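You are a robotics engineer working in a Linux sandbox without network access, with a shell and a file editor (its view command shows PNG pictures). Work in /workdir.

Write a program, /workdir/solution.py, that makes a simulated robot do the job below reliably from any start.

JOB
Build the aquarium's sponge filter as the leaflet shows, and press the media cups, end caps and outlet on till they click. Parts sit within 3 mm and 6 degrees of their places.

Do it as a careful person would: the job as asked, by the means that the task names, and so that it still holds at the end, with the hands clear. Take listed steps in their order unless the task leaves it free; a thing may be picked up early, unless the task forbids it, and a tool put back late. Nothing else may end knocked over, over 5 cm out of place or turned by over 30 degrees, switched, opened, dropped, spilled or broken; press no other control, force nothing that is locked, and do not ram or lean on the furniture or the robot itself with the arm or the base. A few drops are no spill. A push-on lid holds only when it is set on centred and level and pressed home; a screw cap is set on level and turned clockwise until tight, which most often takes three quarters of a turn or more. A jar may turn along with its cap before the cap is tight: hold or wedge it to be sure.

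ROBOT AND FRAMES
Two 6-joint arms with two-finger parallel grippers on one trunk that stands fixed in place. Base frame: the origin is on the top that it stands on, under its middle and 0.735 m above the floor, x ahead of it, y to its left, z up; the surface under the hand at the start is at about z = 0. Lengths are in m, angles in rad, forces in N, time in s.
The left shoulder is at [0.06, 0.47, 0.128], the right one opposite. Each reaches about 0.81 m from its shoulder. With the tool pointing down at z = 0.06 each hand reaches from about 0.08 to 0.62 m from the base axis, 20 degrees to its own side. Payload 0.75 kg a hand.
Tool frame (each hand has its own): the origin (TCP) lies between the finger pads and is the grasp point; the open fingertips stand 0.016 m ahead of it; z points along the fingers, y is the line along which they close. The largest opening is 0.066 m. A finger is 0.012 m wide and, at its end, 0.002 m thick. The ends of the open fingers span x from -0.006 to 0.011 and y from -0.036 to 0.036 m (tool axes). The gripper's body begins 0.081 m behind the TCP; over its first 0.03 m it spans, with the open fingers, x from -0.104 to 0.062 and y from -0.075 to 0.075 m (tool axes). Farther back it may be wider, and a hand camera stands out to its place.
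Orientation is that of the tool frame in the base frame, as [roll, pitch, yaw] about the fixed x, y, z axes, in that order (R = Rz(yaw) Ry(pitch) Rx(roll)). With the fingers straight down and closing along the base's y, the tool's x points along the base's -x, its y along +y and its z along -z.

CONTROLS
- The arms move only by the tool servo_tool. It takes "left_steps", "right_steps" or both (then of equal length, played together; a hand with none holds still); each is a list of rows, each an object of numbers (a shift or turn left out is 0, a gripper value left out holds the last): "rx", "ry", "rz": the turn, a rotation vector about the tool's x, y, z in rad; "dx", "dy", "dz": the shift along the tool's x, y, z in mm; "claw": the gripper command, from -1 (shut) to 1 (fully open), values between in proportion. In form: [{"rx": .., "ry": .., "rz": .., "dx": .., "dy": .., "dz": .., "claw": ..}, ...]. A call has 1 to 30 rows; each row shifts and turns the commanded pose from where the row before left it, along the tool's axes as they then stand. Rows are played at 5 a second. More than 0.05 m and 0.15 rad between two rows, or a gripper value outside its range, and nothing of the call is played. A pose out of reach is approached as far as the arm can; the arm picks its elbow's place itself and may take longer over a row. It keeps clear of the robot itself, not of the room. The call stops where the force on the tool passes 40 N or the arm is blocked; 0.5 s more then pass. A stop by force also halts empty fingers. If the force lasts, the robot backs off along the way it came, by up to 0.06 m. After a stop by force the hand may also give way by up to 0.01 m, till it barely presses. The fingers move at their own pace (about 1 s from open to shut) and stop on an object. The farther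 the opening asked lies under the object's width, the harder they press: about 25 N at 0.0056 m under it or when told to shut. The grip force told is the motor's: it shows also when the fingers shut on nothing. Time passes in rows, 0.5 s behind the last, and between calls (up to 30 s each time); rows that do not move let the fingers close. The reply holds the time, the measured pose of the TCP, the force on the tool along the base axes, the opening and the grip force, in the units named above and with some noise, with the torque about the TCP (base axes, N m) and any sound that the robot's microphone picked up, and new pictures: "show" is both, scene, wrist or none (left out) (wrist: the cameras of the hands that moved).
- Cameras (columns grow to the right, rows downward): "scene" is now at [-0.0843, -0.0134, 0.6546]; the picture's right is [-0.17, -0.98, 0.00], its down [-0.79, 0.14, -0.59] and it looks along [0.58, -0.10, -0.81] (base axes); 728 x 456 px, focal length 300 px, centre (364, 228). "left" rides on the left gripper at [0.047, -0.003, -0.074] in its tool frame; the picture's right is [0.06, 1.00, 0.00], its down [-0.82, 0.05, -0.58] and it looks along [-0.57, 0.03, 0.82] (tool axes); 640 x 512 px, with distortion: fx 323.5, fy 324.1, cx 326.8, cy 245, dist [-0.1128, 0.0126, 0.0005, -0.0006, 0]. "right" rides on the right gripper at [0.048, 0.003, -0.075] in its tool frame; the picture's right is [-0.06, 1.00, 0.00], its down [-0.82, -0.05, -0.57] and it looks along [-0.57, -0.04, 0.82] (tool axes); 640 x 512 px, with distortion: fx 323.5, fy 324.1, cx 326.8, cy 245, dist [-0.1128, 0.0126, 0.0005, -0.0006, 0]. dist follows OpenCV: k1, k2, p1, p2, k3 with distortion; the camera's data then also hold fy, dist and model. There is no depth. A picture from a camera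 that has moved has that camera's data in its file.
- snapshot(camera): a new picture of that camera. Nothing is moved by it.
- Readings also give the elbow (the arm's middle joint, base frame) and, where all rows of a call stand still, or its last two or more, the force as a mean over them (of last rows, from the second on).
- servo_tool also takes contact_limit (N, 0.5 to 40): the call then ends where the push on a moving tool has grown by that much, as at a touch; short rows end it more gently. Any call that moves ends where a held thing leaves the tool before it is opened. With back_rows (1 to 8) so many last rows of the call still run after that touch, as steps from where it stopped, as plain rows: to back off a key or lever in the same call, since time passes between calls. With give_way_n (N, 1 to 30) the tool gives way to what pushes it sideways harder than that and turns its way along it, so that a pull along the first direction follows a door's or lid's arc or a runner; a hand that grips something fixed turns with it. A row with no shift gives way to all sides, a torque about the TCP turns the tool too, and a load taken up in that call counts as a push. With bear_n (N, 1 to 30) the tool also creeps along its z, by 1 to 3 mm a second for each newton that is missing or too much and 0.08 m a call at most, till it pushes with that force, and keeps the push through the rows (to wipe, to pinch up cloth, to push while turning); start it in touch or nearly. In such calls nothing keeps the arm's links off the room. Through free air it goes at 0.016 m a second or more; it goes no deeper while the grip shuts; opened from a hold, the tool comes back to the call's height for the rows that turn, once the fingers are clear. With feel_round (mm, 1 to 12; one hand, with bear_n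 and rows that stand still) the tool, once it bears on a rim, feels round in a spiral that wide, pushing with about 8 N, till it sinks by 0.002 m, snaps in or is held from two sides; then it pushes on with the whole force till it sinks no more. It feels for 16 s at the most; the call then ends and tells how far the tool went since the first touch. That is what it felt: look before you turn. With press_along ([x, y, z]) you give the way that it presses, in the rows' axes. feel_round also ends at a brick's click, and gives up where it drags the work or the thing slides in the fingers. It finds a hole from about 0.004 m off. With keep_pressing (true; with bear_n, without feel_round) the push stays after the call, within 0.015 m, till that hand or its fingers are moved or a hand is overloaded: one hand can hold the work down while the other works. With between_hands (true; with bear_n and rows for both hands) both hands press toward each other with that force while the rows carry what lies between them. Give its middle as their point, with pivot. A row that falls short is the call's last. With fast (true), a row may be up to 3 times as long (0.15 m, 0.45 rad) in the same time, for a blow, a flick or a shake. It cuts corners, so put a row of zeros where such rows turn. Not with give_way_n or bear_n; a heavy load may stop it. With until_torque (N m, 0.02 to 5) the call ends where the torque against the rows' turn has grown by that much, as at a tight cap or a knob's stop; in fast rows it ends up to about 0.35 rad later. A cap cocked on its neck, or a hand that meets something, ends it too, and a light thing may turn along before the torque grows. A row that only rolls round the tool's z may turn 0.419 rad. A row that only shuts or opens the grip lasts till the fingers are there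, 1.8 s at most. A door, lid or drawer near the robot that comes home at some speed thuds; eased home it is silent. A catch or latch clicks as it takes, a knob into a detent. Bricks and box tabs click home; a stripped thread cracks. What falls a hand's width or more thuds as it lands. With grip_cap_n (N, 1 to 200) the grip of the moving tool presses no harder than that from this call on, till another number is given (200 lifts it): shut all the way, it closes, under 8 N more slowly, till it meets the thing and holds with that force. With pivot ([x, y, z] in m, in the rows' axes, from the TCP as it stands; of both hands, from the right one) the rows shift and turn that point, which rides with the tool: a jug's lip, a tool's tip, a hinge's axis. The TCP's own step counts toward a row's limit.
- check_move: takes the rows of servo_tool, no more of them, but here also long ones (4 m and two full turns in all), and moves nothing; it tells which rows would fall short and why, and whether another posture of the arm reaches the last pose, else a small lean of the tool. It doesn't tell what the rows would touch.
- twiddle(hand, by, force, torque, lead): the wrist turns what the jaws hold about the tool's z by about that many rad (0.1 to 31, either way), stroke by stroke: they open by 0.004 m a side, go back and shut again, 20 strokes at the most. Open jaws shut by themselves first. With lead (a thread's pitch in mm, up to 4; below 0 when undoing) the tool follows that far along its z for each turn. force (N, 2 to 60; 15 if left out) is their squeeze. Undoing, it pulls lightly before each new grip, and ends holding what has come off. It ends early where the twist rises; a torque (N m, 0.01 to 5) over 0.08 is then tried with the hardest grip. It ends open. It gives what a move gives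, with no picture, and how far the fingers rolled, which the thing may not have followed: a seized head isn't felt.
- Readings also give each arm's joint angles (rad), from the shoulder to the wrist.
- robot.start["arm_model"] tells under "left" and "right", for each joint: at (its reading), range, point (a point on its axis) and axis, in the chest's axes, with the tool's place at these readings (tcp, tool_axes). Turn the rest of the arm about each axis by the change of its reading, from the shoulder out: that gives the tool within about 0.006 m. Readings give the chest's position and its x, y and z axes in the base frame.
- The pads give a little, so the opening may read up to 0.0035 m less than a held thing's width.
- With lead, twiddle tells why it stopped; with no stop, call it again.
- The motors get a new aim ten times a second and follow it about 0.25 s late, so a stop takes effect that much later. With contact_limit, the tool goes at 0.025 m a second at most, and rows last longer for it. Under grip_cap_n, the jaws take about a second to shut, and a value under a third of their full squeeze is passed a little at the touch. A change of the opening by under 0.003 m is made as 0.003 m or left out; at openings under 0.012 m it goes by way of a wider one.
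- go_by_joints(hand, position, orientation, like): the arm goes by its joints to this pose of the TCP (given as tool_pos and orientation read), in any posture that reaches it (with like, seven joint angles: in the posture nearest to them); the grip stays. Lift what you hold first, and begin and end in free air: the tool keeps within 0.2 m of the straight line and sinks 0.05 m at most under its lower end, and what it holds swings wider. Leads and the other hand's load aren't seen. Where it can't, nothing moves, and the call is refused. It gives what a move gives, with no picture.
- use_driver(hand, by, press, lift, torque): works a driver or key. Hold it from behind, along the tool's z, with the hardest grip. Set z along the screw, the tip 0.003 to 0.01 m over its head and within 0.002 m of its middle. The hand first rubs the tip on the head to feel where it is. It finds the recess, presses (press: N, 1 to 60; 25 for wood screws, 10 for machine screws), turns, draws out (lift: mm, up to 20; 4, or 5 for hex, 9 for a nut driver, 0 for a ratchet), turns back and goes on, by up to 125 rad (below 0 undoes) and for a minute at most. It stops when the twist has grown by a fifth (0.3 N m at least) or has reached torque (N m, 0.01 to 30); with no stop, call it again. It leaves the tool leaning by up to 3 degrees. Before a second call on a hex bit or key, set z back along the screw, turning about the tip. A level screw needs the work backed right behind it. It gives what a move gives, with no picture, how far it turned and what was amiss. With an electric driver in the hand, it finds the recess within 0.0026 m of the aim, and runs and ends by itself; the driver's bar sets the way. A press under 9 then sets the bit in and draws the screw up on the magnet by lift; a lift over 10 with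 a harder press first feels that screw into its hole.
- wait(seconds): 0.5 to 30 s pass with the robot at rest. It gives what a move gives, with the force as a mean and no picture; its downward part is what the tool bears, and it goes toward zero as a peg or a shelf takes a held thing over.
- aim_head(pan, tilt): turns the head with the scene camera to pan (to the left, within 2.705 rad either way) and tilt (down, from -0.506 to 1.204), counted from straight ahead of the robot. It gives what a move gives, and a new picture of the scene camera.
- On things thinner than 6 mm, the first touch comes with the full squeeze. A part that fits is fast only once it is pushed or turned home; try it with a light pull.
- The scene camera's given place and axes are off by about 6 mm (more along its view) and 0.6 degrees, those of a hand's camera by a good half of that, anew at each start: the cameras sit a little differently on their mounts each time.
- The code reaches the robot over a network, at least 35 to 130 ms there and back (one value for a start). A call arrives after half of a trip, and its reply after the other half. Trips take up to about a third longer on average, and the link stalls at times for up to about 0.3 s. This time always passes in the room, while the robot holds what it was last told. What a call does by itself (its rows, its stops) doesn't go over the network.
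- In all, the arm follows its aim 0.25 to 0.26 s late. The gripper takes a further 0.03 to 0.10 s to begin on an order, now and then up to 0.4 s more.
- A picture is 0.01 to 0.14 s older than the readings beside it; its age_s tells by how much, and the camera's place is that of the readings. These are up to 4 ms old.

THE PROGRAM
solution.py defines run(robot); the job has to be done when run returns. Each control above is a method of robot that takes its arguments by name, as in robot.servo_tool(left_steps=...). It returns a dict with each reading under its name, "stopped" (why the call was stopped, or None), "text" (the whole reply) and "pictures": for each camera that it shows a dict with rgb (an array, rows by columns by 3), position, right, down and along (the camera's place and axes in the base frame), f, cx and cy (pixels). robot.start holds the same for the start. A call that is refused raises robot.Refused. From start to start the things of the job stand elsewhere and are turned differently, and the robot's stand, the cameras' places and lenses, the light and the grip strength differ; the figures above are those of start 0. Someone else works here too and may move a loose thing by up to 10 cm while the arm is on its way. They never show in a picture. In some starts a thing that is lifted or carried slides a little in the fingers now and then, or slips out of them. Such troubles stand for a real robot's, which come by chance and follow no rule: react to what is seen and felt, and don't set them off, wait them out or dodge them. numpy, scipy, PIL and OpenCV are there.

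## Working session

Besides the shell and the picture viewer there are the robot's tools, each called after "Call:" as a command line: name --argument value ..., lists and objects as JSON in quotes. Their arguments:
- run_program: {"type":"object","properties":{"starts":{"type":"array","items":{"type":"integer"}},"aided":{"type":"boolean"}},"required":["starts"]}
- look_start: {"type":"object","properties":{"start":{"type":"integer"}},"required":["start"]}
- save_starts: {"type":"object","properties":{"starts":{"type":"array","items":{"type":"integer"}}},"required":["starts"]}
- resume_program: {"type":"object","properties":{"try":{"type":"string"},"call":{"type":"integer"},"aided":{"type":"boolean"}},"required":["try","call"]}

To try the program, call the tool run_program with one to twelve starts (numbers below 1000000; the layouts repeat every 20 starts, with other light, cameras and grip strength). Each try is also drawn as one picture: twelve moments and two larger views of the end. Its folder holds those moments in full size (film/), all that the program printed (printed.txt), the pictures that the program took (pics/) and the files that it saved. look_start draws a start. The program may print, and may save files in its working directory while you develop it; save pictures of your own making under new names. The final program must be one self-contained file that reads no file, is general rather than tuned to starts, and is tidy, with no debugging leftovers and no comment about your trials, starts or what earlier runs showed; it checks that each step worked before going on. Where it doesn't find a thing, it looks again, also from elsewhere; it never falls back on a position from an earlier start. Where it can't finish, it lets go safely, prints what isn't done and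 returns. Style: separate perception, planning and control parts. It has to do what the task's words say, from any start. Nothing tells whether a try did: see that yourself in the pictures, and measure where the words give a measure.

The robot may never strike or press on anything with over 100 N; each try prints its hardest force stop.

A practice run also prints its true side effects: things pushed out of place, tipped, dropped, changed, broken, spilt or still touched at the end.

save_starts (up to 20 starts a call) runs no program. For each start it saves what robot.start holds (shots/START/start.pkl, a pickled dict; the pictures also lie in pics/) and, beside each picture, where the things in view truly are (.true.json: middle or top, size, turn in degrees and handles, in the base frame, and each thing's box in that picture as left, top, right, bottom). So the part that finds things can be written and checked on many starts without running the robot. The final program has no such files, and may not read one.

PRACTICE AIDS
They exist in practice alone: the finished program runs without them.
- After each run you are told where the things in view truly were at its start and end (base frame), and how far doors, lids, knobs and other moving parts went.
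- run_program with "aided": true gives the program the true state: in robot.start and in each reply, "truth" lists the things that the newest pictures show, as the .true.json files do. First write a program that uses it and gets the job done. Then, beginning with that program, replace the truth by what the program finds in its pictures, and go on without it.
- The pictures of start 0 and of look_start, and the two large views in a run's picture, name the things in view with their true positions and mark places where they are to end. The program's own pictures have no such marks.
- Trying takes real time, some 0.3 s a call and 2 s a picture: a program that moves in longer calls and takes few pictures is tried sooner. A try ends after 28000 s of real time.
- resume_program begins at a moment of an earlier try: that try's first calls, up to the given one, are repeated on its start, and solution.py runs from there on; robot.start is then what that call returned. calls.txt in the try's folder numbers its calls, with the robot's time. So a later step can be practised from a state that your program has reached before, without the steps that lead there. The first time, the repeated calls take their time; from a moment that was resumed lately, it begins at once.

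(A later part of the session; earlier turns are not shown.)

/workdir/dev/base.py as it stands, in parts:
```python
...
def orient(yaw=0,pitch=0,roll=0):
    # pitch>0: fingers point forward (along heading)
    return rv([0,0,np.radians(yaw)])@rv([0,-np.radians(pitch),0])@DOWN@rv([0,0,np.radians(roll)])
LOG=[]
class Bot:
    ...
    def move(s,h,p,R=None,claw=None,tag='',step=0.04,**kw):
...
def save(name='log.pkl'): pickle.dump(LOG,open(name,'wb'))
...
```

```bash
cd /workdir; cat > dev/mont.py <<'EOF'
#!/usr/bin/env python3
# mont.py out cols scale x0,y0,x1,y1 files...
import sys,cv2,numpy as np
out,cols,sc,crop=sys.argv[1],int(sys.argv[2]),float(sys.argv[3]),sys.argv[4]
ims=[]
for f in sys.argv[5:]:
    im=cv2.imread(f)
    if crop!='-':
        x0,y0,x1,y1=map(int,crop.split(',')); im=im[y0:y1,x0:x1]
    if 'left' in f or 'right' in f: im=cv2.rotate(im,cv2.ROTATE_180)
    im=cv2.resize(im,None,fx=sc,fy=sc,interpolation=cv2.INTER_CUBIC if sc>1 else cv2.INTER_AREA)
    im=(255*(im/255.)**0.75).astype(np.uint8)
    cv2.putText(im,f.split('/')[-1][:-4],(3,14),0,0.5,(0,255,255),1)
    ims.append(im)
H=max(i.shape[0] for i in ims);W=max(i.shape[1] for i in ims)
ims=[cv2.copyMakeBorder(i,0,H-i.shape[0],0,W-i.shape[1],0) for i in ims]
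while len(ims)%cols: ims.append(np.zeros_like(ims[0]))
cv2.imwrite(out,np.vstack([np.hstack(ims[i:i+cols]) for i in range(0,len(ims),cols)]))
EOF
chmod +x dev/mont.py; cd runs/004_start0/pics; ../../../dev/mont.py /tmp/a.png 3 2.3 210,10,450,250 12[2579]_right.png 13[247]_right.png 140_right.png 151_left.png; ../../../dev/mont.py /tmp/b.png 2 1.3 0,0,640,330 11[04]_right.png 120_right.png 149_left.png
```

```text
(no output)
```

View /tmp/a.png

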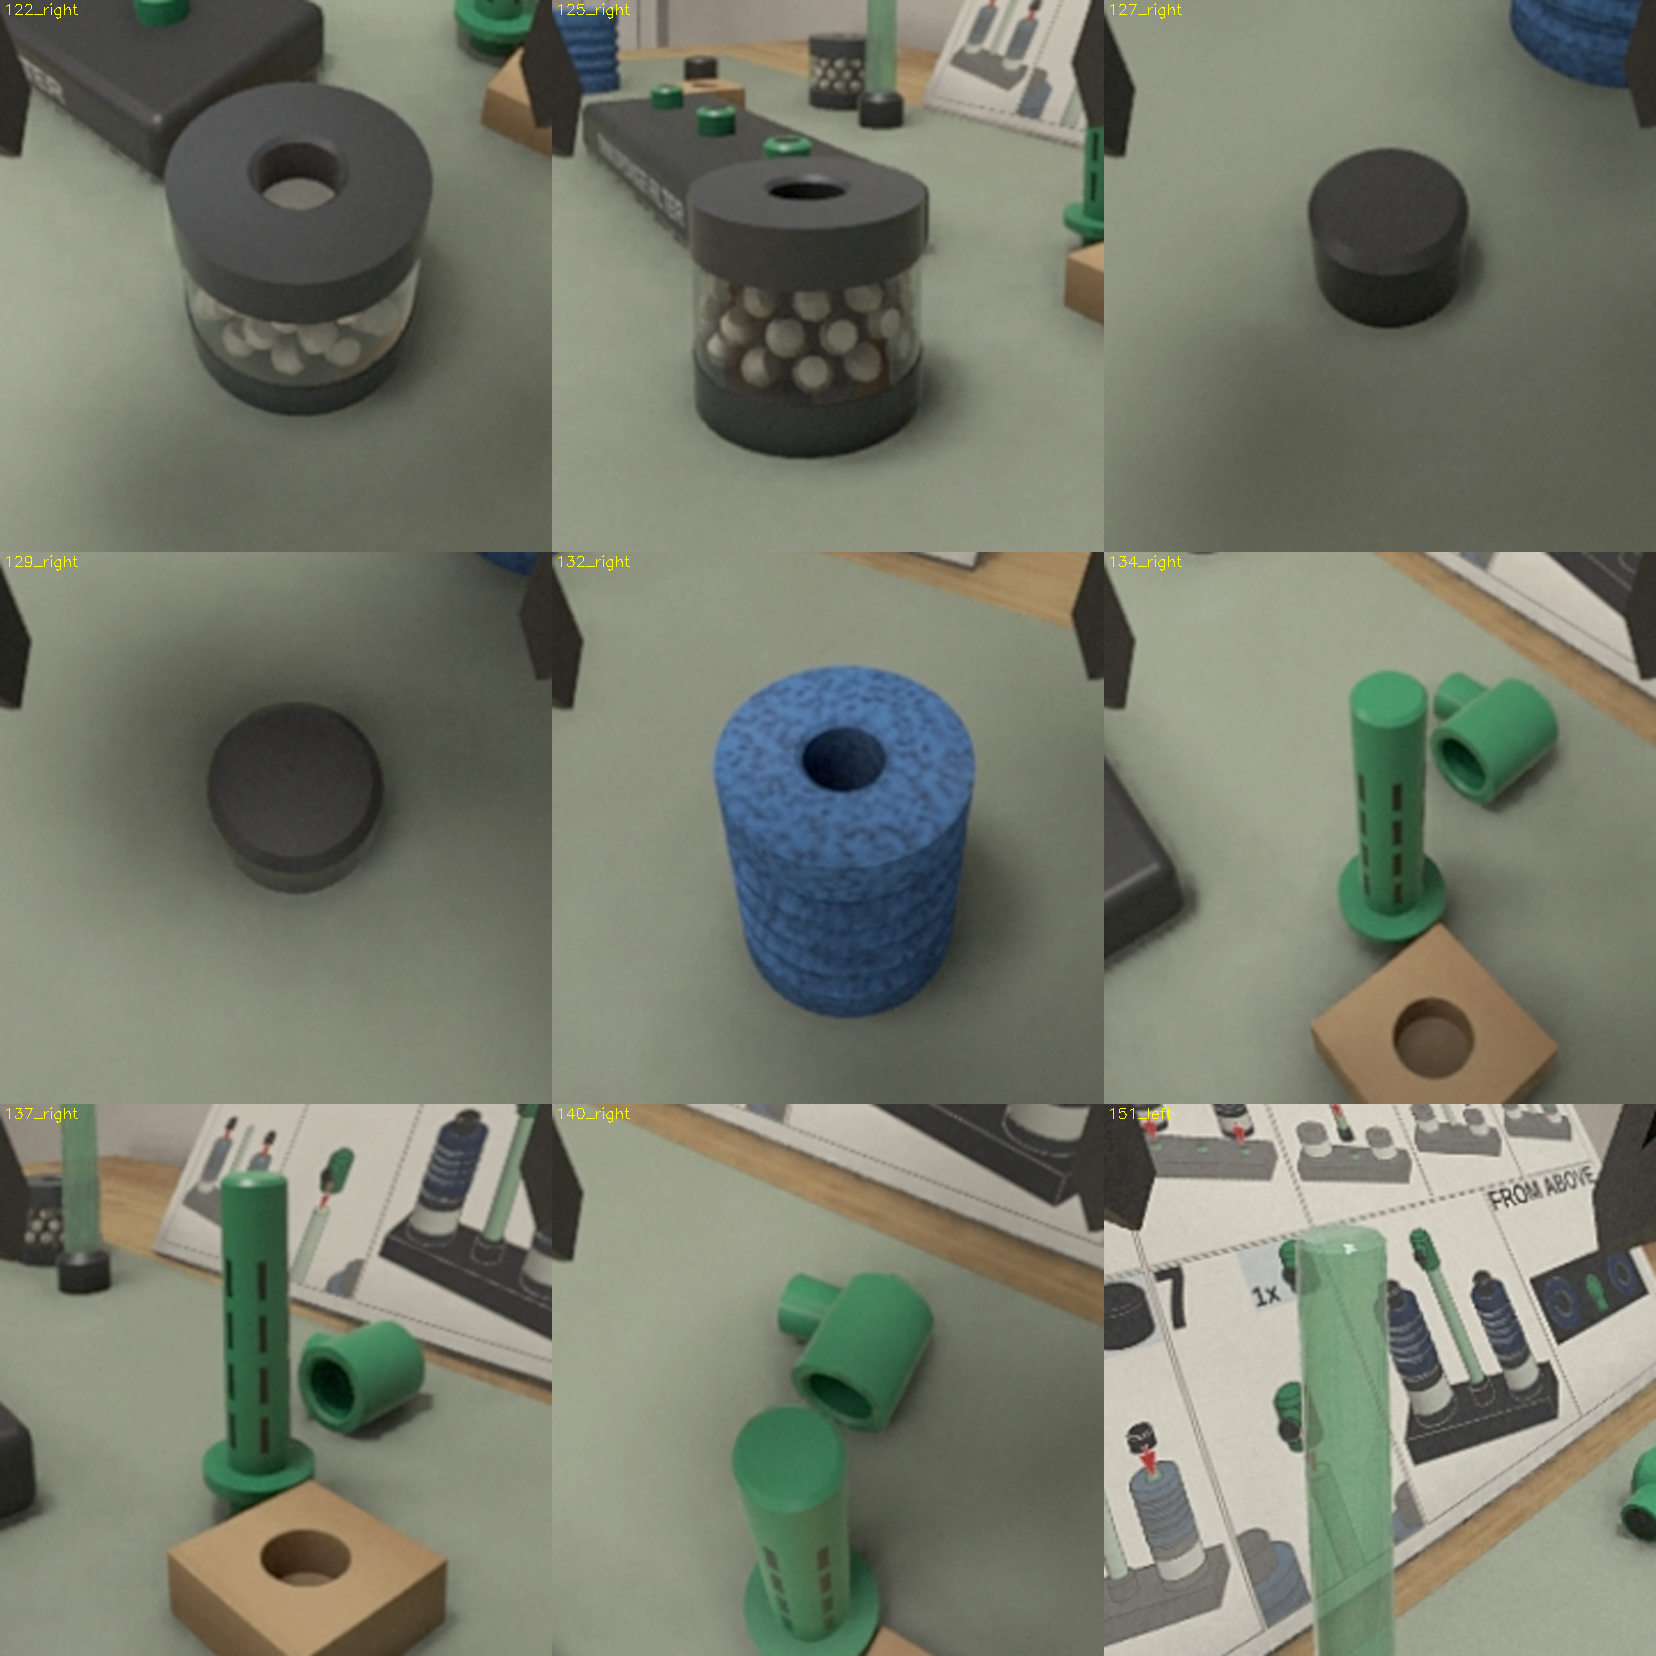

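View /tmp/b.png

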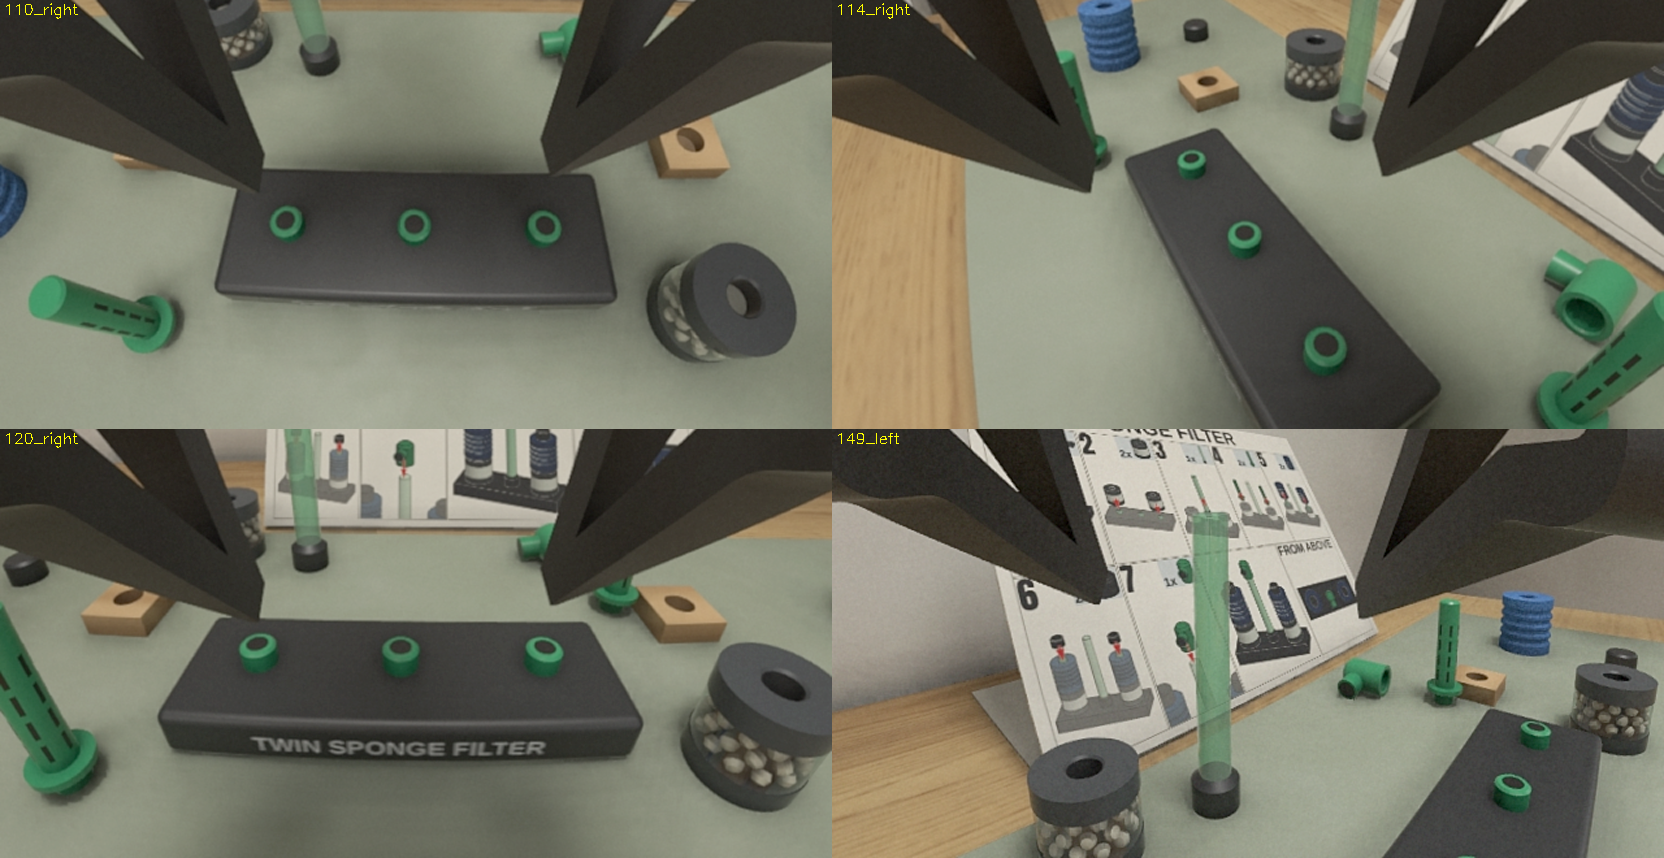

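```bash
cd /workdir; cat dev/base.py > solution.py; cat >> solution.py <<'EOF'
def run(robot):
    b=Bot(robot)
    LOG.append(('start',robot.start))
    tr={t['name']:t for t in robot.start['truth']} if isinstance(robot.start['truth'],list) else None
    F=np.array(tr['weighted filter foot']['centre']); F[2]=0.035
    b.move('left',[0.25,0.40,0.25],orient(0))
    b.move('right',[0.25,-0.40,0.25],orient(0),show='scene')
    rng=np.random.default_rng(1)
    for h,s in (('right',1),('left',-1)):
        b.move(h,[0.28,-s*0.2,0.19],orient(s*40,10))
        for yaw,pitch,x,y,z,roll in [(0,0,-.02,0,.17,0),(30,0,-.02,-.03,.14,0),(60,0,0,-.06,.14,0),(90,0,0,-.09,.14,0),(120,0,.01,-.09,.14,0),(90,25,0,-.07,.14,0),(60,25,-.02,-.05,.14,0),(60,25,-.02,-.05,.19,0),(60,10,-.02,-.05,.16,0),(45,30,-.04,-.04,.15,25),(45,30,-.04,-.04,.15,-25),(20,25,-.04,-.01,.14,0),(-10,15,-.04,0,.14,0),(70,15,-.04,-.2,.16,0),(100,15,.06,-.2,.16,0),(30,15,-.13,-.12,.16,0)]:
            p=np.array([F[0]+x,F[1]+s*y,z]); R=orient(s*yaw,pitch,s*roll)
            b.move(h,p,R,tag='cal',show='wrist')
        b.move(h,[0.3,-s*0.25,0.15],orient(s*30,0))
        b.move(h,[0.25,-s*0.40,0.25],orient(0))
    save()
EOF
```

```text
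(no output)
```

Call:
run_program --starts '[0,5,7,13]' --aided true

```text
start 0: the program ran to its end; ended at 68 s after 40 calls; force stops 0; side effects: none; picture: runs/005_start0/film.png
truly, at the start (base frame, m): strainer middle [0.288, 0.119, 0.052], turned -114.0 degrees; filter sponge middle [0.346, 0.266, 0.039], turned -109.0 degrees; strainer middle [0.416, -0.15, 0.052], turned 152.0 degrees; filter sponge middle [0.386, -0.336, 0.039], turned 97.0 degrees; lift tube middle [0.469, 0.055, 0.089], turned -90.0 degrees; media cup middle [0.486, 0.121, 0.032], turned 167.0 degrees; end cap middle [0.44, 0.271, 0.018], turned 98.0 degrees; media cup middle [0.301, -0.163, 0.032], turned -56.0 degrees; end cap middle [0.293, -0.323, 0.018], turned -134.0 degrees; outlet middle [0.476, -0.123, 0.021], turned 94.0 degrees; weighted filter foot middle [0.34, -0.015, 0.026], turned -90.0 degrees; work board middle [0.362, -0.015, 0.012], turned -90.0 degrees; leaflet middle [0.643, -0.093, 0.133], turned -89.0 degrees
truly, at the end (base frame, m): strainer middle [0.288, 0.119, 0.052], turned -114.0 degrees; filter sponge middle [0.346, 0.266, 0.039], turned -109.0 degrees; strainer middle [0.416, -0.15, 0.052], turned 152.0 degrees; filter sponge middle [0.386, -0.336, 0.039], turned 97.0 degrees; lift tube middle [0.469, 0.055, 0.089], turned -90.0 degrees; media cup middle [0.486, 0.121, 0.032], turned 167.0 degrees; end cap middle [0.44, 0.271, 0.018], turned 98.0 degrees; media cup middle [0.301, -0.163, 0.032], turned -56.0 degrees; end cap middle [0.293, -0.323, 0.018], turned -134.0 degrees; outlet middle [0.476, -0.123, 0.021], turned 94.0 degrees
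691 -0.367  -0.4602] F [5.1, 10.6, -0.6] None
cal right t 24.6 err mm [-1.  -3.9  7.5] deg [ 0.4733 -0.5994  0.4294] F [-4.1, -10.9, -2.7] None
cal right t 26.5 err mm [-1.3  2.8  0. ] deg [0.2137 0.0672 0.1643] F [-6.7, -15.0, -4.1] None
cal right t 29.1 err mm [ 2.3  1.8 -4.8] deg [ 0.31   -0.0207 -0.557 ] F [7.1, 6.0, 0.4] None
cal right t 30.6 err mm [-4.3 -2.6  2.5] deg [-0.1643  0.3418 -0.1167] F [-9.4, -5.7, -4.1] None
cal right t 33.2 err mm [ 2.3 -2.3 -1.7] deg [-0.117  -0.4132  0.4316] F [-3.0, -8.0, -3.9] None
 right t 34.6 err mm [-2.3  0.6  1.8] deg [ 0.3635  0.0104 -0.2863] F [-6.6, -6.1, -3.4] None
 right t 36.2 err mm [ 2.6  5.4 -4.1] deg [0.0324 0.8595 0.2056] F [0.0, 0.2, -5.7] None
 left t 38.0 err mm [-3.7  4.4 -1.5] deg [0.9567 0.2096 0.1322] F [-5.3, 6.6, -3.1] None
cal left t 40.1 err mm [ 5.  -3.4 -0.3] deg [ 0.2038 -0.6309 -0.3766] F [-4.5, 7.7, -0.5] None
cal left t 41.7 err mm [-2.4 -4.5 -7.5] deg [ 0.3147  0.6123 -0.0567] F [10.7, -19.3, 2.2] None
cal left t 43.1 err mm [-0.5  1.9  0.1] deg [0.1602 0.0664 0.493 ] F [11.6, -16.3, 2.4] None
cal left t 44.5 err mm [ 0.7 -0.1  0.6] deg [ 0.1148  0.091  -0.2174] F [10.0, -14.4, 2.2] None
cal left t 45.9 err mm [-1.8  2.6  3.9] deg [-0.3377 -0.2411 -0.0108] F [-5.3, 7.8, -4.3] None
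cal left t 47.5 err mm [ 1.3 -1.6 -3.5] deg [ 0.3626 -0.033  -0.6616] F [9.9, -12.4, 0.0] None
cal left t 48.9 err mm [ 0.3 -0.5  0.4] deg [-0.5021  0.1033  0.2177] F [8.0, -11.8, 0.2] None
cal left t 50.1 err mm [-1.2  2.9 -4.6] deg [0.4646 0.6068 0.1875] F [0.1, -0.8, -6.2] None
cal left t 51.1 err mm [ 1.2  1.1 13.1] deg [-1.2734 -1.169   0.3922] F [-6.0, 11.7, -4.0] None
cal left t 53.0 err mm [ 0.2 -3.1 -7.7] deg [ 1.3056  0.4555 -0.2529] F [5.7, -13.1, 0.4] None
cal left t 55.0 err mm [-1.  -1.  -0.2] deg [-0.1735  0.0403 -0.1748] F [4.7, -11.1, -0.8] None
cal left t 57.0 err mm [1.  4.1 7.9] deg [-0.8201 -0.3556  0.2917] F [-3.3, 12.6, -3.2] None
cal left t 58.5 err mm [-1.4 -1.9  1. ] deg [ 0.118  -0.1658 -0.4312] F [-6.9, 17.1, -4.9] None
cal left t 61.1 err mm [ 2.2 -4.8 -3.8] deg [-0.1177  0.2865  0.326 ] F [6.7, -8.4, 1.1] None
cal left t 62.5 err mm [-5.4  6.   1.8] deg [-0.2146 -0.1646  0.4396] F [-9.3, 6.3, -3.2] None
cal left t 64.9 err mm [ 1.6  2.6 -0.2] deg [ 0.1368 -0.1598 -0.6338] F [-1.8, 8.3, -3.6] None
 left t 66.5 err mm [ 2.1 -2.  -1.9] deg [-0.2356  0.0037  0.0001] F [2.1, -2.1, -0.8] None
 left t 68.1 err mm [-0.4 -2.6 -4.3] deg [-0.2055  1.0314 -0.0321] F [0.3, -0.9, -5.5] None

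start 5: the program ran to its end; ended at 69 s after 40 calls; force stops 0; side effects: none; picture: runs/005_start5/film.png
truly, at the start (base frame, m): strainer middle [0.454, 0.146, 0.052], turned 77.0 degrees; filter sponge middle [0.317, 0.34, 0.039], turned -34.0 degrees; strainer middle [0.486, -0.224, 0.052], turned 41.0 degrees; filter sponge middle [0.373, -0.368, 0.039], turned 110.0 degrees; lift tube middle [0.469, 0.055, 0.089], turned -90.0 degrees; media cup middle [0.312, 0.139, 0.032], turned -70.0 degrees; end cap middle [0.404, 0.277, 0.018], turned -108.0 degrees; media cup middle [0.484, -0.154, 0.032], turned 25.0 degrees; end cap middle [0.31, -0.248, 0.018], turned 51.0 degrees; outlet middle [0.43, -0.024, 0.021], turned 153.0 degrees; weighted filter foot middle [0.34, -0.015, 0.026], turned -90.0 degrees; work board middle [0.362, -0.015, 0.012], turned -90.0 degrees; leaflet middle [0.652, 0.047, 0.133], turned -93.0 degrees
truly, at the end (base frame, m): strainer middle [0.454, 0.146, 0.052], turned 77.0 degrees; filter sponge middle [0.317, 0.34, 0.039], turned -34.0 degrees; strainer middle [0.486, -0.224, 0.052], turned 41.0 degrees; filter sponge middle [0.373, -0.368, 0.039], turned 110.0 degrees; lift tube middle [0.469, 0.055, 0.089], turned -90.0 degrees; media cup middle [0.312, 0.139, 0.032], turned -70.0 degrees; end cap middle [0.404, 0.277, 0.018], turned -108.0 degrees; media cup middle [0.484, -0.154, 0.032], turned 25.0 degrees; end cap middle [0.31, -0.248, 0.018], turned 51.0 degrees; outlet middle [0.43, -0.024, 0.021], turned 153.0 degrees
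-0.3998 -0.1422] F [4.1, 8.4, -1.8] None
cal right t 24.9 err mm [-0.7 -2.1  8.3] deg [ 0.5787 -0.7447  0.1106] F [-3.1, -10.1, -1.8] None
cal right t 26.4 err mm [-2.9  1.3  0.4] deg [ 0.2934 -0.1202  0.5954] F [-5.3, -12.6, -2.7] None
cal right t 29.0 err mm [ 2.3  3.1 -3.3] deg [ 0.0683  0.4819 -0.4539] F [6.2, 6.7, -0.7] None
cal right t 30.5 err mm [-4.1 -4.   2.9] deg [ 0.0263 -0.0849 -0.5242] F [-7.7, -3.6, -2.4] None
cal right t 32.9 err mm [-0.2 -2.4  0.9] deg [-0.1367 -0.1599  0.6911] F [-1.4, -7.1, -3.0] None
 right t 34.4 err mm [-1.5  2.9  0.9] deg [ 0.1217  0.2017 -0.4016] F [-6.2, -5.1, -2.8] None
 right t 36.0 err mm [ 0.6 -0.4 -6.5] deg [0.4919 0.5161 0.089 ] F [0.8, -0.5, -5.0] None
 left t 37.9 err mm [-4.3  4.3  0.2] deg [0.4695 0.2445 0.1231] F [-5.0, 5.7, -3.1] None
cal left t 39.8 err mm [-2.5 -6.4 -1.9] deg [ 0.6024 -0.521  -1.0052] F [-2.8, 7.1, -1.2] None
cal left t 41.3 err mm [ 1.6  0.4 -7.8] deg [0.7046 0.5873 0.5136] F [10.7, -17.5, 1.4] None
cal left t 42.9 err mm [0.6 0.  0.8] deg [-0.0111  0.3635 -0.0795] F [9.4, -16.1, 2.1] None
cal left t 44.3 err mm [ 1.8  2.7 -0.7] deg [-0.2868 -0.3202 -0.1021] F [8.5, -13.3, 1.8] None
cal left t 45.8 err mm [-3.3  0.5 10. ] deg [-0.7373 -0.4731 -0.1232] F [-7.8, 9.6, -2.9] None
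cal left t 47.4 err mm [ 2.7  0.3 -8.2] deg [ 0.9939  0.3413 -0.4315] F [7.7, -10.7, 0.0] None
cal left t 48.9 err mm [-2.  -1.5 -0.3] deg [-0.2574  0.3664  0.1702] F [7.2, -11.3, 1.1] None
cal left t 49.9 err mm [-1.2 -0.5 -4.8] deg [ 0.358  -0.0096 -0.108 ] F [0.8, -2.1, -4.7] None
cal left t 51.0 err mm [-0.1  0.3 13.2] deg [-1.4157 -0.9243  0.2237] F [-6.1, 9.1, -3.2] None
cal left t 52.8 err mm [ 1.5  0.7 -7.7] deg [ 1.3251  0.8717 -0.0212] F [5.8, -10.8, -0.1] None
cal left t 54.9 err mm [ 1.1  1.7 -1.5] deg [-0.2684 -0.0429  0.4814] F [3.1, -5.6, -3.2] None
cal left t 57.0 err mm [-0.9 -1.1 10.5] deg [-0.5336 -0.76   -0.6016] F [-3.9, 10.3, -2.2] None
cal left t 58.6 err mm [-0.1 -1.5  1. ] deg [-0.1447 -0.3276 -0.3368] F [-6.1, 14.4, -3.6] None
cal left t 61.3 err mm [-1.1 -2.9 -3.5] deg [-0.1766  0.4417  0.6826] F [5.3, -6.5, -0.4] None
cal left t 62.7 err mm [-4.4  8.8  2.2] deg [-0.1863 -0.001   0.3375] F [-8.1, 4.9, -3.0] None
cal left t 65.2 err mm [ 1.4  2.3 -2. ] deg [ 0.0122 -0.1533 -0.7781] F [-1.6, 6.7, -3.7] None
 left t 66.8 err mm [ 1.2 -5.  -0.4] deg [ 0.0792 -0.0453  0.516 ] F [5.6, -4.7, 0.9] None
 left t 68.5 err mm [ 0.8 -0.2 -2.6] deg [-0.4902  0.6319 -0.375 ] F [0.1, -0.5, -4.5] None

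start 7: the program ran to its end; ended at 66 s after 40 calls; force stops 0; side effects: none; picture: runs/005_start7/film.png
truly, at the start (base frame, m): strainer middle [0.473, -0.139, 0.052], turned 60.0 degrees; filter sponge middle [0.368, 0.27, 0.039], turned -109.0 degrees; strainer middle [0.35, -0.167, 0.052], turned -177.0 degrees; filter sponge middle [0.389, -0.359, 0.039], turned -15.0 degrees; lift tube middle [0.469, 0.055, 0.089], turned -90.0 degrees; media cup middle [0.33, 0.168, 0.032], turned -133.0 degrees; end cap middle [0.448, 0.28, 0.018], turned -19.0 degrees; media cup middle [0.28, -0.19, 0.032], turned -90.0 degrees; end cap middle [0.478, -0.28, 0.018], turned -137.0 degrees; outlet middle [0.454, -0.084, 0.021], turned -80.0 degrees; weighted filter foot middle [0.34, -0.015, 0.026], turned -90.0 degrees; work board middle [0.362, -0.015, 0.012], turned -90.0 degrees; leaflet middle [0.665, 0.011, 0.133], turned -90.0 degrees
truly, at the end (base frame, m): strainer middle [0.473, -0.139, 0.052], turned 60.0 degrees; filter sponge middle [0.368, 0.27, 0.039], turned -109.0 degrees; strainer middle [0.35, -0.167, 0.052], turned -177.0 degrees; filter sponge middle [0.389, -0.359, 0.039], turned -15.0 degrees; lift tube middle [0.469, 0.055, 0.089], turned -90.0 degrees; media cup middle [0.33, 0.168, 0.032], turned -133.0 degrees; end cap middle [0.448, 0.28, 0.018], turned -19.0 degrees; media cup middle [0.28, -0.19, 0.032], turned -90.0 degrees; end cap middle [0.478, -0.28, 0.018], turned -137.0 degrees; outlet middle [0.454, -0.084, 0.021], turned -80.0 degrees
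4 -0.3836 -0.0338] F [5.9, 10.4, 0.1] None
cal right t 23.9 err mm [-0.8 -3.2  6.4] deg [ 0.4425 -0.3672  0.2242] F [-3.9, -11.6, -2.6] None
cal right t 25.3 err mm [0.3 1.4 0.6] deg [-0.0439 -0.1203  0.2197] F [-5.4, -13.3, -3.5] None
cal right t 27.9 err mm [ 0.9  2.8 -2.9] deg [ 0.3866  0.1872 -0.3825] F [6.2, 7.2, -0.4] None
cal right t 29.4 err mm [-4.7 -3.2  0.8] deg [-0.1072  0.0147 -0.3199] F [-9.7, -4.9, -3.2] None
cal right t 31.8 err mm [-0.3 -2.  -0.1] deg [ 0.3786 -0.2576  0.1682] F [-2.5, -8.0, -3.5] None
 right t 33.1 err mm [0.2 2.1 0.6] deg [ 0.0294  0.0169 -0.2295] F [-6.5, -5.7, -3.0] None
 right t 34.7 err mm [ 2.6  1.8 -5.1] deg [-0.0945  0.9737  0.3785] F [-0.4, -0.2, -6.6] None
 left t 36.5 err mm [-3.   3.1 -2.1] deg [0.6159 0.4213 0.3518] F [-4.9, 6.4, -3.8] None
cal left t 38.4 err mm [ 2.6 -0.3  3.8] deg [ 0.204  -0.5736 -0.3767] F [-6.9, 14.3, -4.7] None
cal left t 39.8 err mm [  0.6  -2.8 -10.9] deg [0.7698 0.35   0.112 ] F [10.0, -20.1, 3.3] None
cal left t 41.1 err mm [ 0.5 -0.7 -0.7] deg [-0.1032  0.1781  0.2065] F [10.8, -16.4, 2.3] None
cal left t 42.5 err mm [0.  0.2 0.8] deg [-0.2863  0.2061 -0.1034] F [10.7, -15.1, 2.5] None
cal left t 43.9 err mm [-3.7  2.2  6. ] deg [-0.552  -0.3818 -0.1244] F [-6.0, 8.3, -3.0] None
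cal left t 45.5 err mm [ 2.8 -1.4 -4.7] deg [ 0.9944  0.2341 -0.7277] F [9.0, -11.8, 0.0] None
cal left t 46.8 err mm [ 0.8  0.4 -0.6] deg [-0.354   0.1893  0.4473] F [2.7, -6.3, -2.6] None
cal left t 47.8 err mm [-1.3  2.4 -6.1] deg [0.6033 0.2539 0.2446] F [0.1, -0.9, -5.9] None
cal left t 49.0 err mm [-0.6  1.1 13.7] deg [-1.5158 -0.9803  0.1092] F [-7.1, 11.4, -5.6] None
cal left t 50.9 err mm [ 1.4 -4.3 -8. ] deg [ 0.881   0.6468 -0.3691] F [4.7, -12.9, 1.8] None
cal left t 52.9 err mm [1.3 0.7 1. ] deg [ 0.1386 -0.3994  0.4286] F [4.6, -11.7, 0.0] None
cal left t 54.9 err mm [-2.8  3.2  7.6] deg [-0.5892 -0.3127 -0.5267] F [-5.2, 13.2, -4.2] None
cal left t 56.5 err mm [ 0.6 -1.4  0. ] deg [ 0.1379 -0.2784 -0.2019] F [-6.1, 17.2, -4.3] None
cal left t 59.1 err mm [ 1.1 -3.6 -3.7] deg [-0.4835  0.4452  0.6514] F [7.1, -7.8, 0.1] None
cal left t 60.7 err mm [-3.   3.6  1.9] deg [-0.1845  0.0093  0.2202] F [-9.3, 6.0, -4.8] None
cal left t 63.1 err mm [-2.   2.8 -0.5] deg [ 0.5206 -0.0525 -0.5607] F [-2.5, 8.7, -3.4] None
 left t 64.6 err mm [ 2.7 -3.1 -0.3] deg [-0.4276 -0.2175  0.4578] F [1.8, -0.1, -0.8] None
 left t 66.2 err mm [ 0.8 -1.  -2.9] deg [-0.2016  0.8032 -0.6055] F [-1.5, 0.2, -6.2] None

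start 13: the program ran to its end; ended at 66 s after 40 calls; force stops 0; side effects: none; picture: runs/005_start13/film.png
truly, at the start (base frame, m): strainer middle [0.504, 0.097, 0.052], turned -173.0 degrees; filter sponge middle [0.47, 0.216, 0.039], turned 33.0 degrees; strainer middle [0.489, -0.219, 0.02], turned -147.0 degrees; filter sponge middle [0.454, -0.344, 0.039], turned -19.0 degrees; lift tube middle [0.469, 0.055, 0.089], turned -90.0 degrees; media cup middle [0.28, 0.16, 0.032], turned -90.0 degrees; end cap middle [0.334, 0.345, 0.018], turned -140.0 degrees; media cup middle [0.469, -0.092, 0.032], turned 154.0 degrees; end cap middle [0.353, -0.322, 0.018], turned -146.0 degrees; outlet middle [0.507, -0.157, 0.021], turned -90.0 degrees; weighted filter foot middle [0.34, -0.015, 0.026], turned -90.0 degrees; work board middle [0.362, -0.015, 0.012], turned -90.0 degrees; leaflet middle [0.656, -0.014, 0.133], turned -89.0 degrees
truly, at the end (base frame, m): strainer middle [0.504, 0.097, 0.052], turned -173.0 degrees; filter sponge middle [0.47, 0.216, 0.039], turned 33.0 degrees; strainer middle [0.489, -0.219, 0.02], turned -147.0 degrees; filter sponge middle [0.454, -0.344, 0.039], turned -19.0 degrees; lift tube middle [0.469, 0.055, 0.089], turned -90.0 degrees; media cup middle [0.28, 0.16, 0.032], turned -90.0 degrees; end cap middle [0.334, 0.345, 0.018], turned -140.0 degrees; media cup middle [0.469, -0.092, 0.032], turned 154.0 degrees; end cap middle [0.353, -0.322, 0.018], turned -146.0 degrees; outlet middle [0.507, -0.157, 0.021], turned -90.0 degrees
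.2383 -0.1411 -0.8201] F [6.3, 10.8, -0.3] None
cal right t 24.0 err mm [-1.2 -1.6  8.4] deg [ 0.7654 -0.4916  0.6912] F [-4.0, -10.2, -2.7] None
cal right t 25.6 err mm [-0.4  0.9 -0.2] deg [-0.4095 -0.2324  0.5281] F [-5.2, -12.9, -2.8] None
cal right t 28.2 err mm [ 1.1  2.9 -5.1] deg [ 0.0495  0.4299 -0.5832] F [6.3, 7.1, 0.8] None
cal right t 29.6 err mm [-4.  -4.9  1.6] deg [ 0.6197 -0.1484 -0.0543] F [-7.3, -4.3, -2.8] None
cal right t 32.0 err mm [-0.6 -0.8  1.5] deg [-0.3771  0.0327  0.2038] F [-3.0, -8.6, -3.5] None
 right t 33.4 err mm [-1.4  0.8  0.7] deg [ 0.2365 -0.4588 -0.2869] F [-5.5, -5.3, -2.9] None
 right t 35.0 err mm [ 5.9  3.4 -7.2] deg [0.2033 1.0891 0.2612] F [0.8, -0.3, -5.1] None
 left t 36.8 err mm [-3.   6.  -4.8] deg [0.6159 0.4213 0.3518] F [-4.4, 5.9, -2.0] None
cal left t 38.7 err mm [ 2.9 -2.5  0.7] deg [ 0.604  -0.4622 -0.7191] F [-2.6, 7.7, -1.6] None
cal left t 40.1 err mm [-0.7 -2.8 -7.3] deg [0.8688 0.2937 0.2259] F [10.6, -19.3, 2.5] None
cal left t 41.5 err mm [ 0.  -1.1  0. ] deg [-0.4086  0.1335  0.2057] F [10.1, -16.4, 3.1] None
cal left t 42.9 err mm [-1.  -2.4 -1.2] deg [-0.1717  0.206  -0.1032] F [9.8, -14.2, 1.1] None
cal left t 44.3 err mm [-1.1  2.6  5.2] deg [-0.3165 -0.3197  0.1037] F [-4.5, 7.5, -4.9] None
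cal left t 45.9 err mm [ 1.2 -0.2 -2.8] deg [ 0.5346 -0.0241 -0.6088] F [8.3, -9.8, 0.0] None
cal left t 47.3 err mm [ 0.4 -0.5  0.4] deg [-0.229   0.2024  0.472 ] F [6.9, -11.0, -0.4] None
cal left t 48.3 err mm [-1.2  3.  -7.2] deg [0.1806 0.0693 0.3354] F [0.9, -0.6, -4.9] None
cal left t 49.3 err mm [-0.1  1.7 12.7] deg [-1.015  -0.8171 -0.1565] F [-6.0, 10.6, -3.3] None
cal left t 51.2 err mm [ 2.3 -3.8 -6.8] deg [ 0.8961  0.5223 -0.3428] F [5.4, -11.1, -1.2] None
cal left t 53.2 err mm [0.7 1.  0.1] deg [-0.0195 -0.0737  0.4189] F [5.2, -10.0, -0.8] None
cal left t 55.2 err mm [-1.2  2.9  7.3] deg [-0.7645 -0.4931 -0.462 ] F [-2.9, 12.0, -3.8] None
cal left t 56.8 err mm [-1.3 -2.4  1.1] deg [ 0.0987 -0.0526 -0.1448] F [-5.6, 15.5, -4.3] None
cal left t 59.5 err mm [ 0.9 -2.1 -4.9] deg [-0.2256  0.2465  0.4976] F [7.3, -7.3, -0.4] None
cal left t 60.9 err mm [-4.   4.9  3.2] deg [-0.1394 -0.065   0.1232] F [-8.3, 6.0, -3.4] None
cal left t 63.2 err mm [2.1 0.9 0. ] deg [-0.092  -0.0922 -0.696 ] F [-2.5, 8.6, -4.3] None
 left t 64.9 err mm [ 0.  -3.1 -1.4] deg [0.3208 0.1466 0.5155] F [4.1, -5.8, -1.3] None
 left t 66.4 err mm [-1.   0.5 -1.4] deg [-0.3185  0.6884 -0.3185] F [0.2, 0.6, -5.2] None
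```

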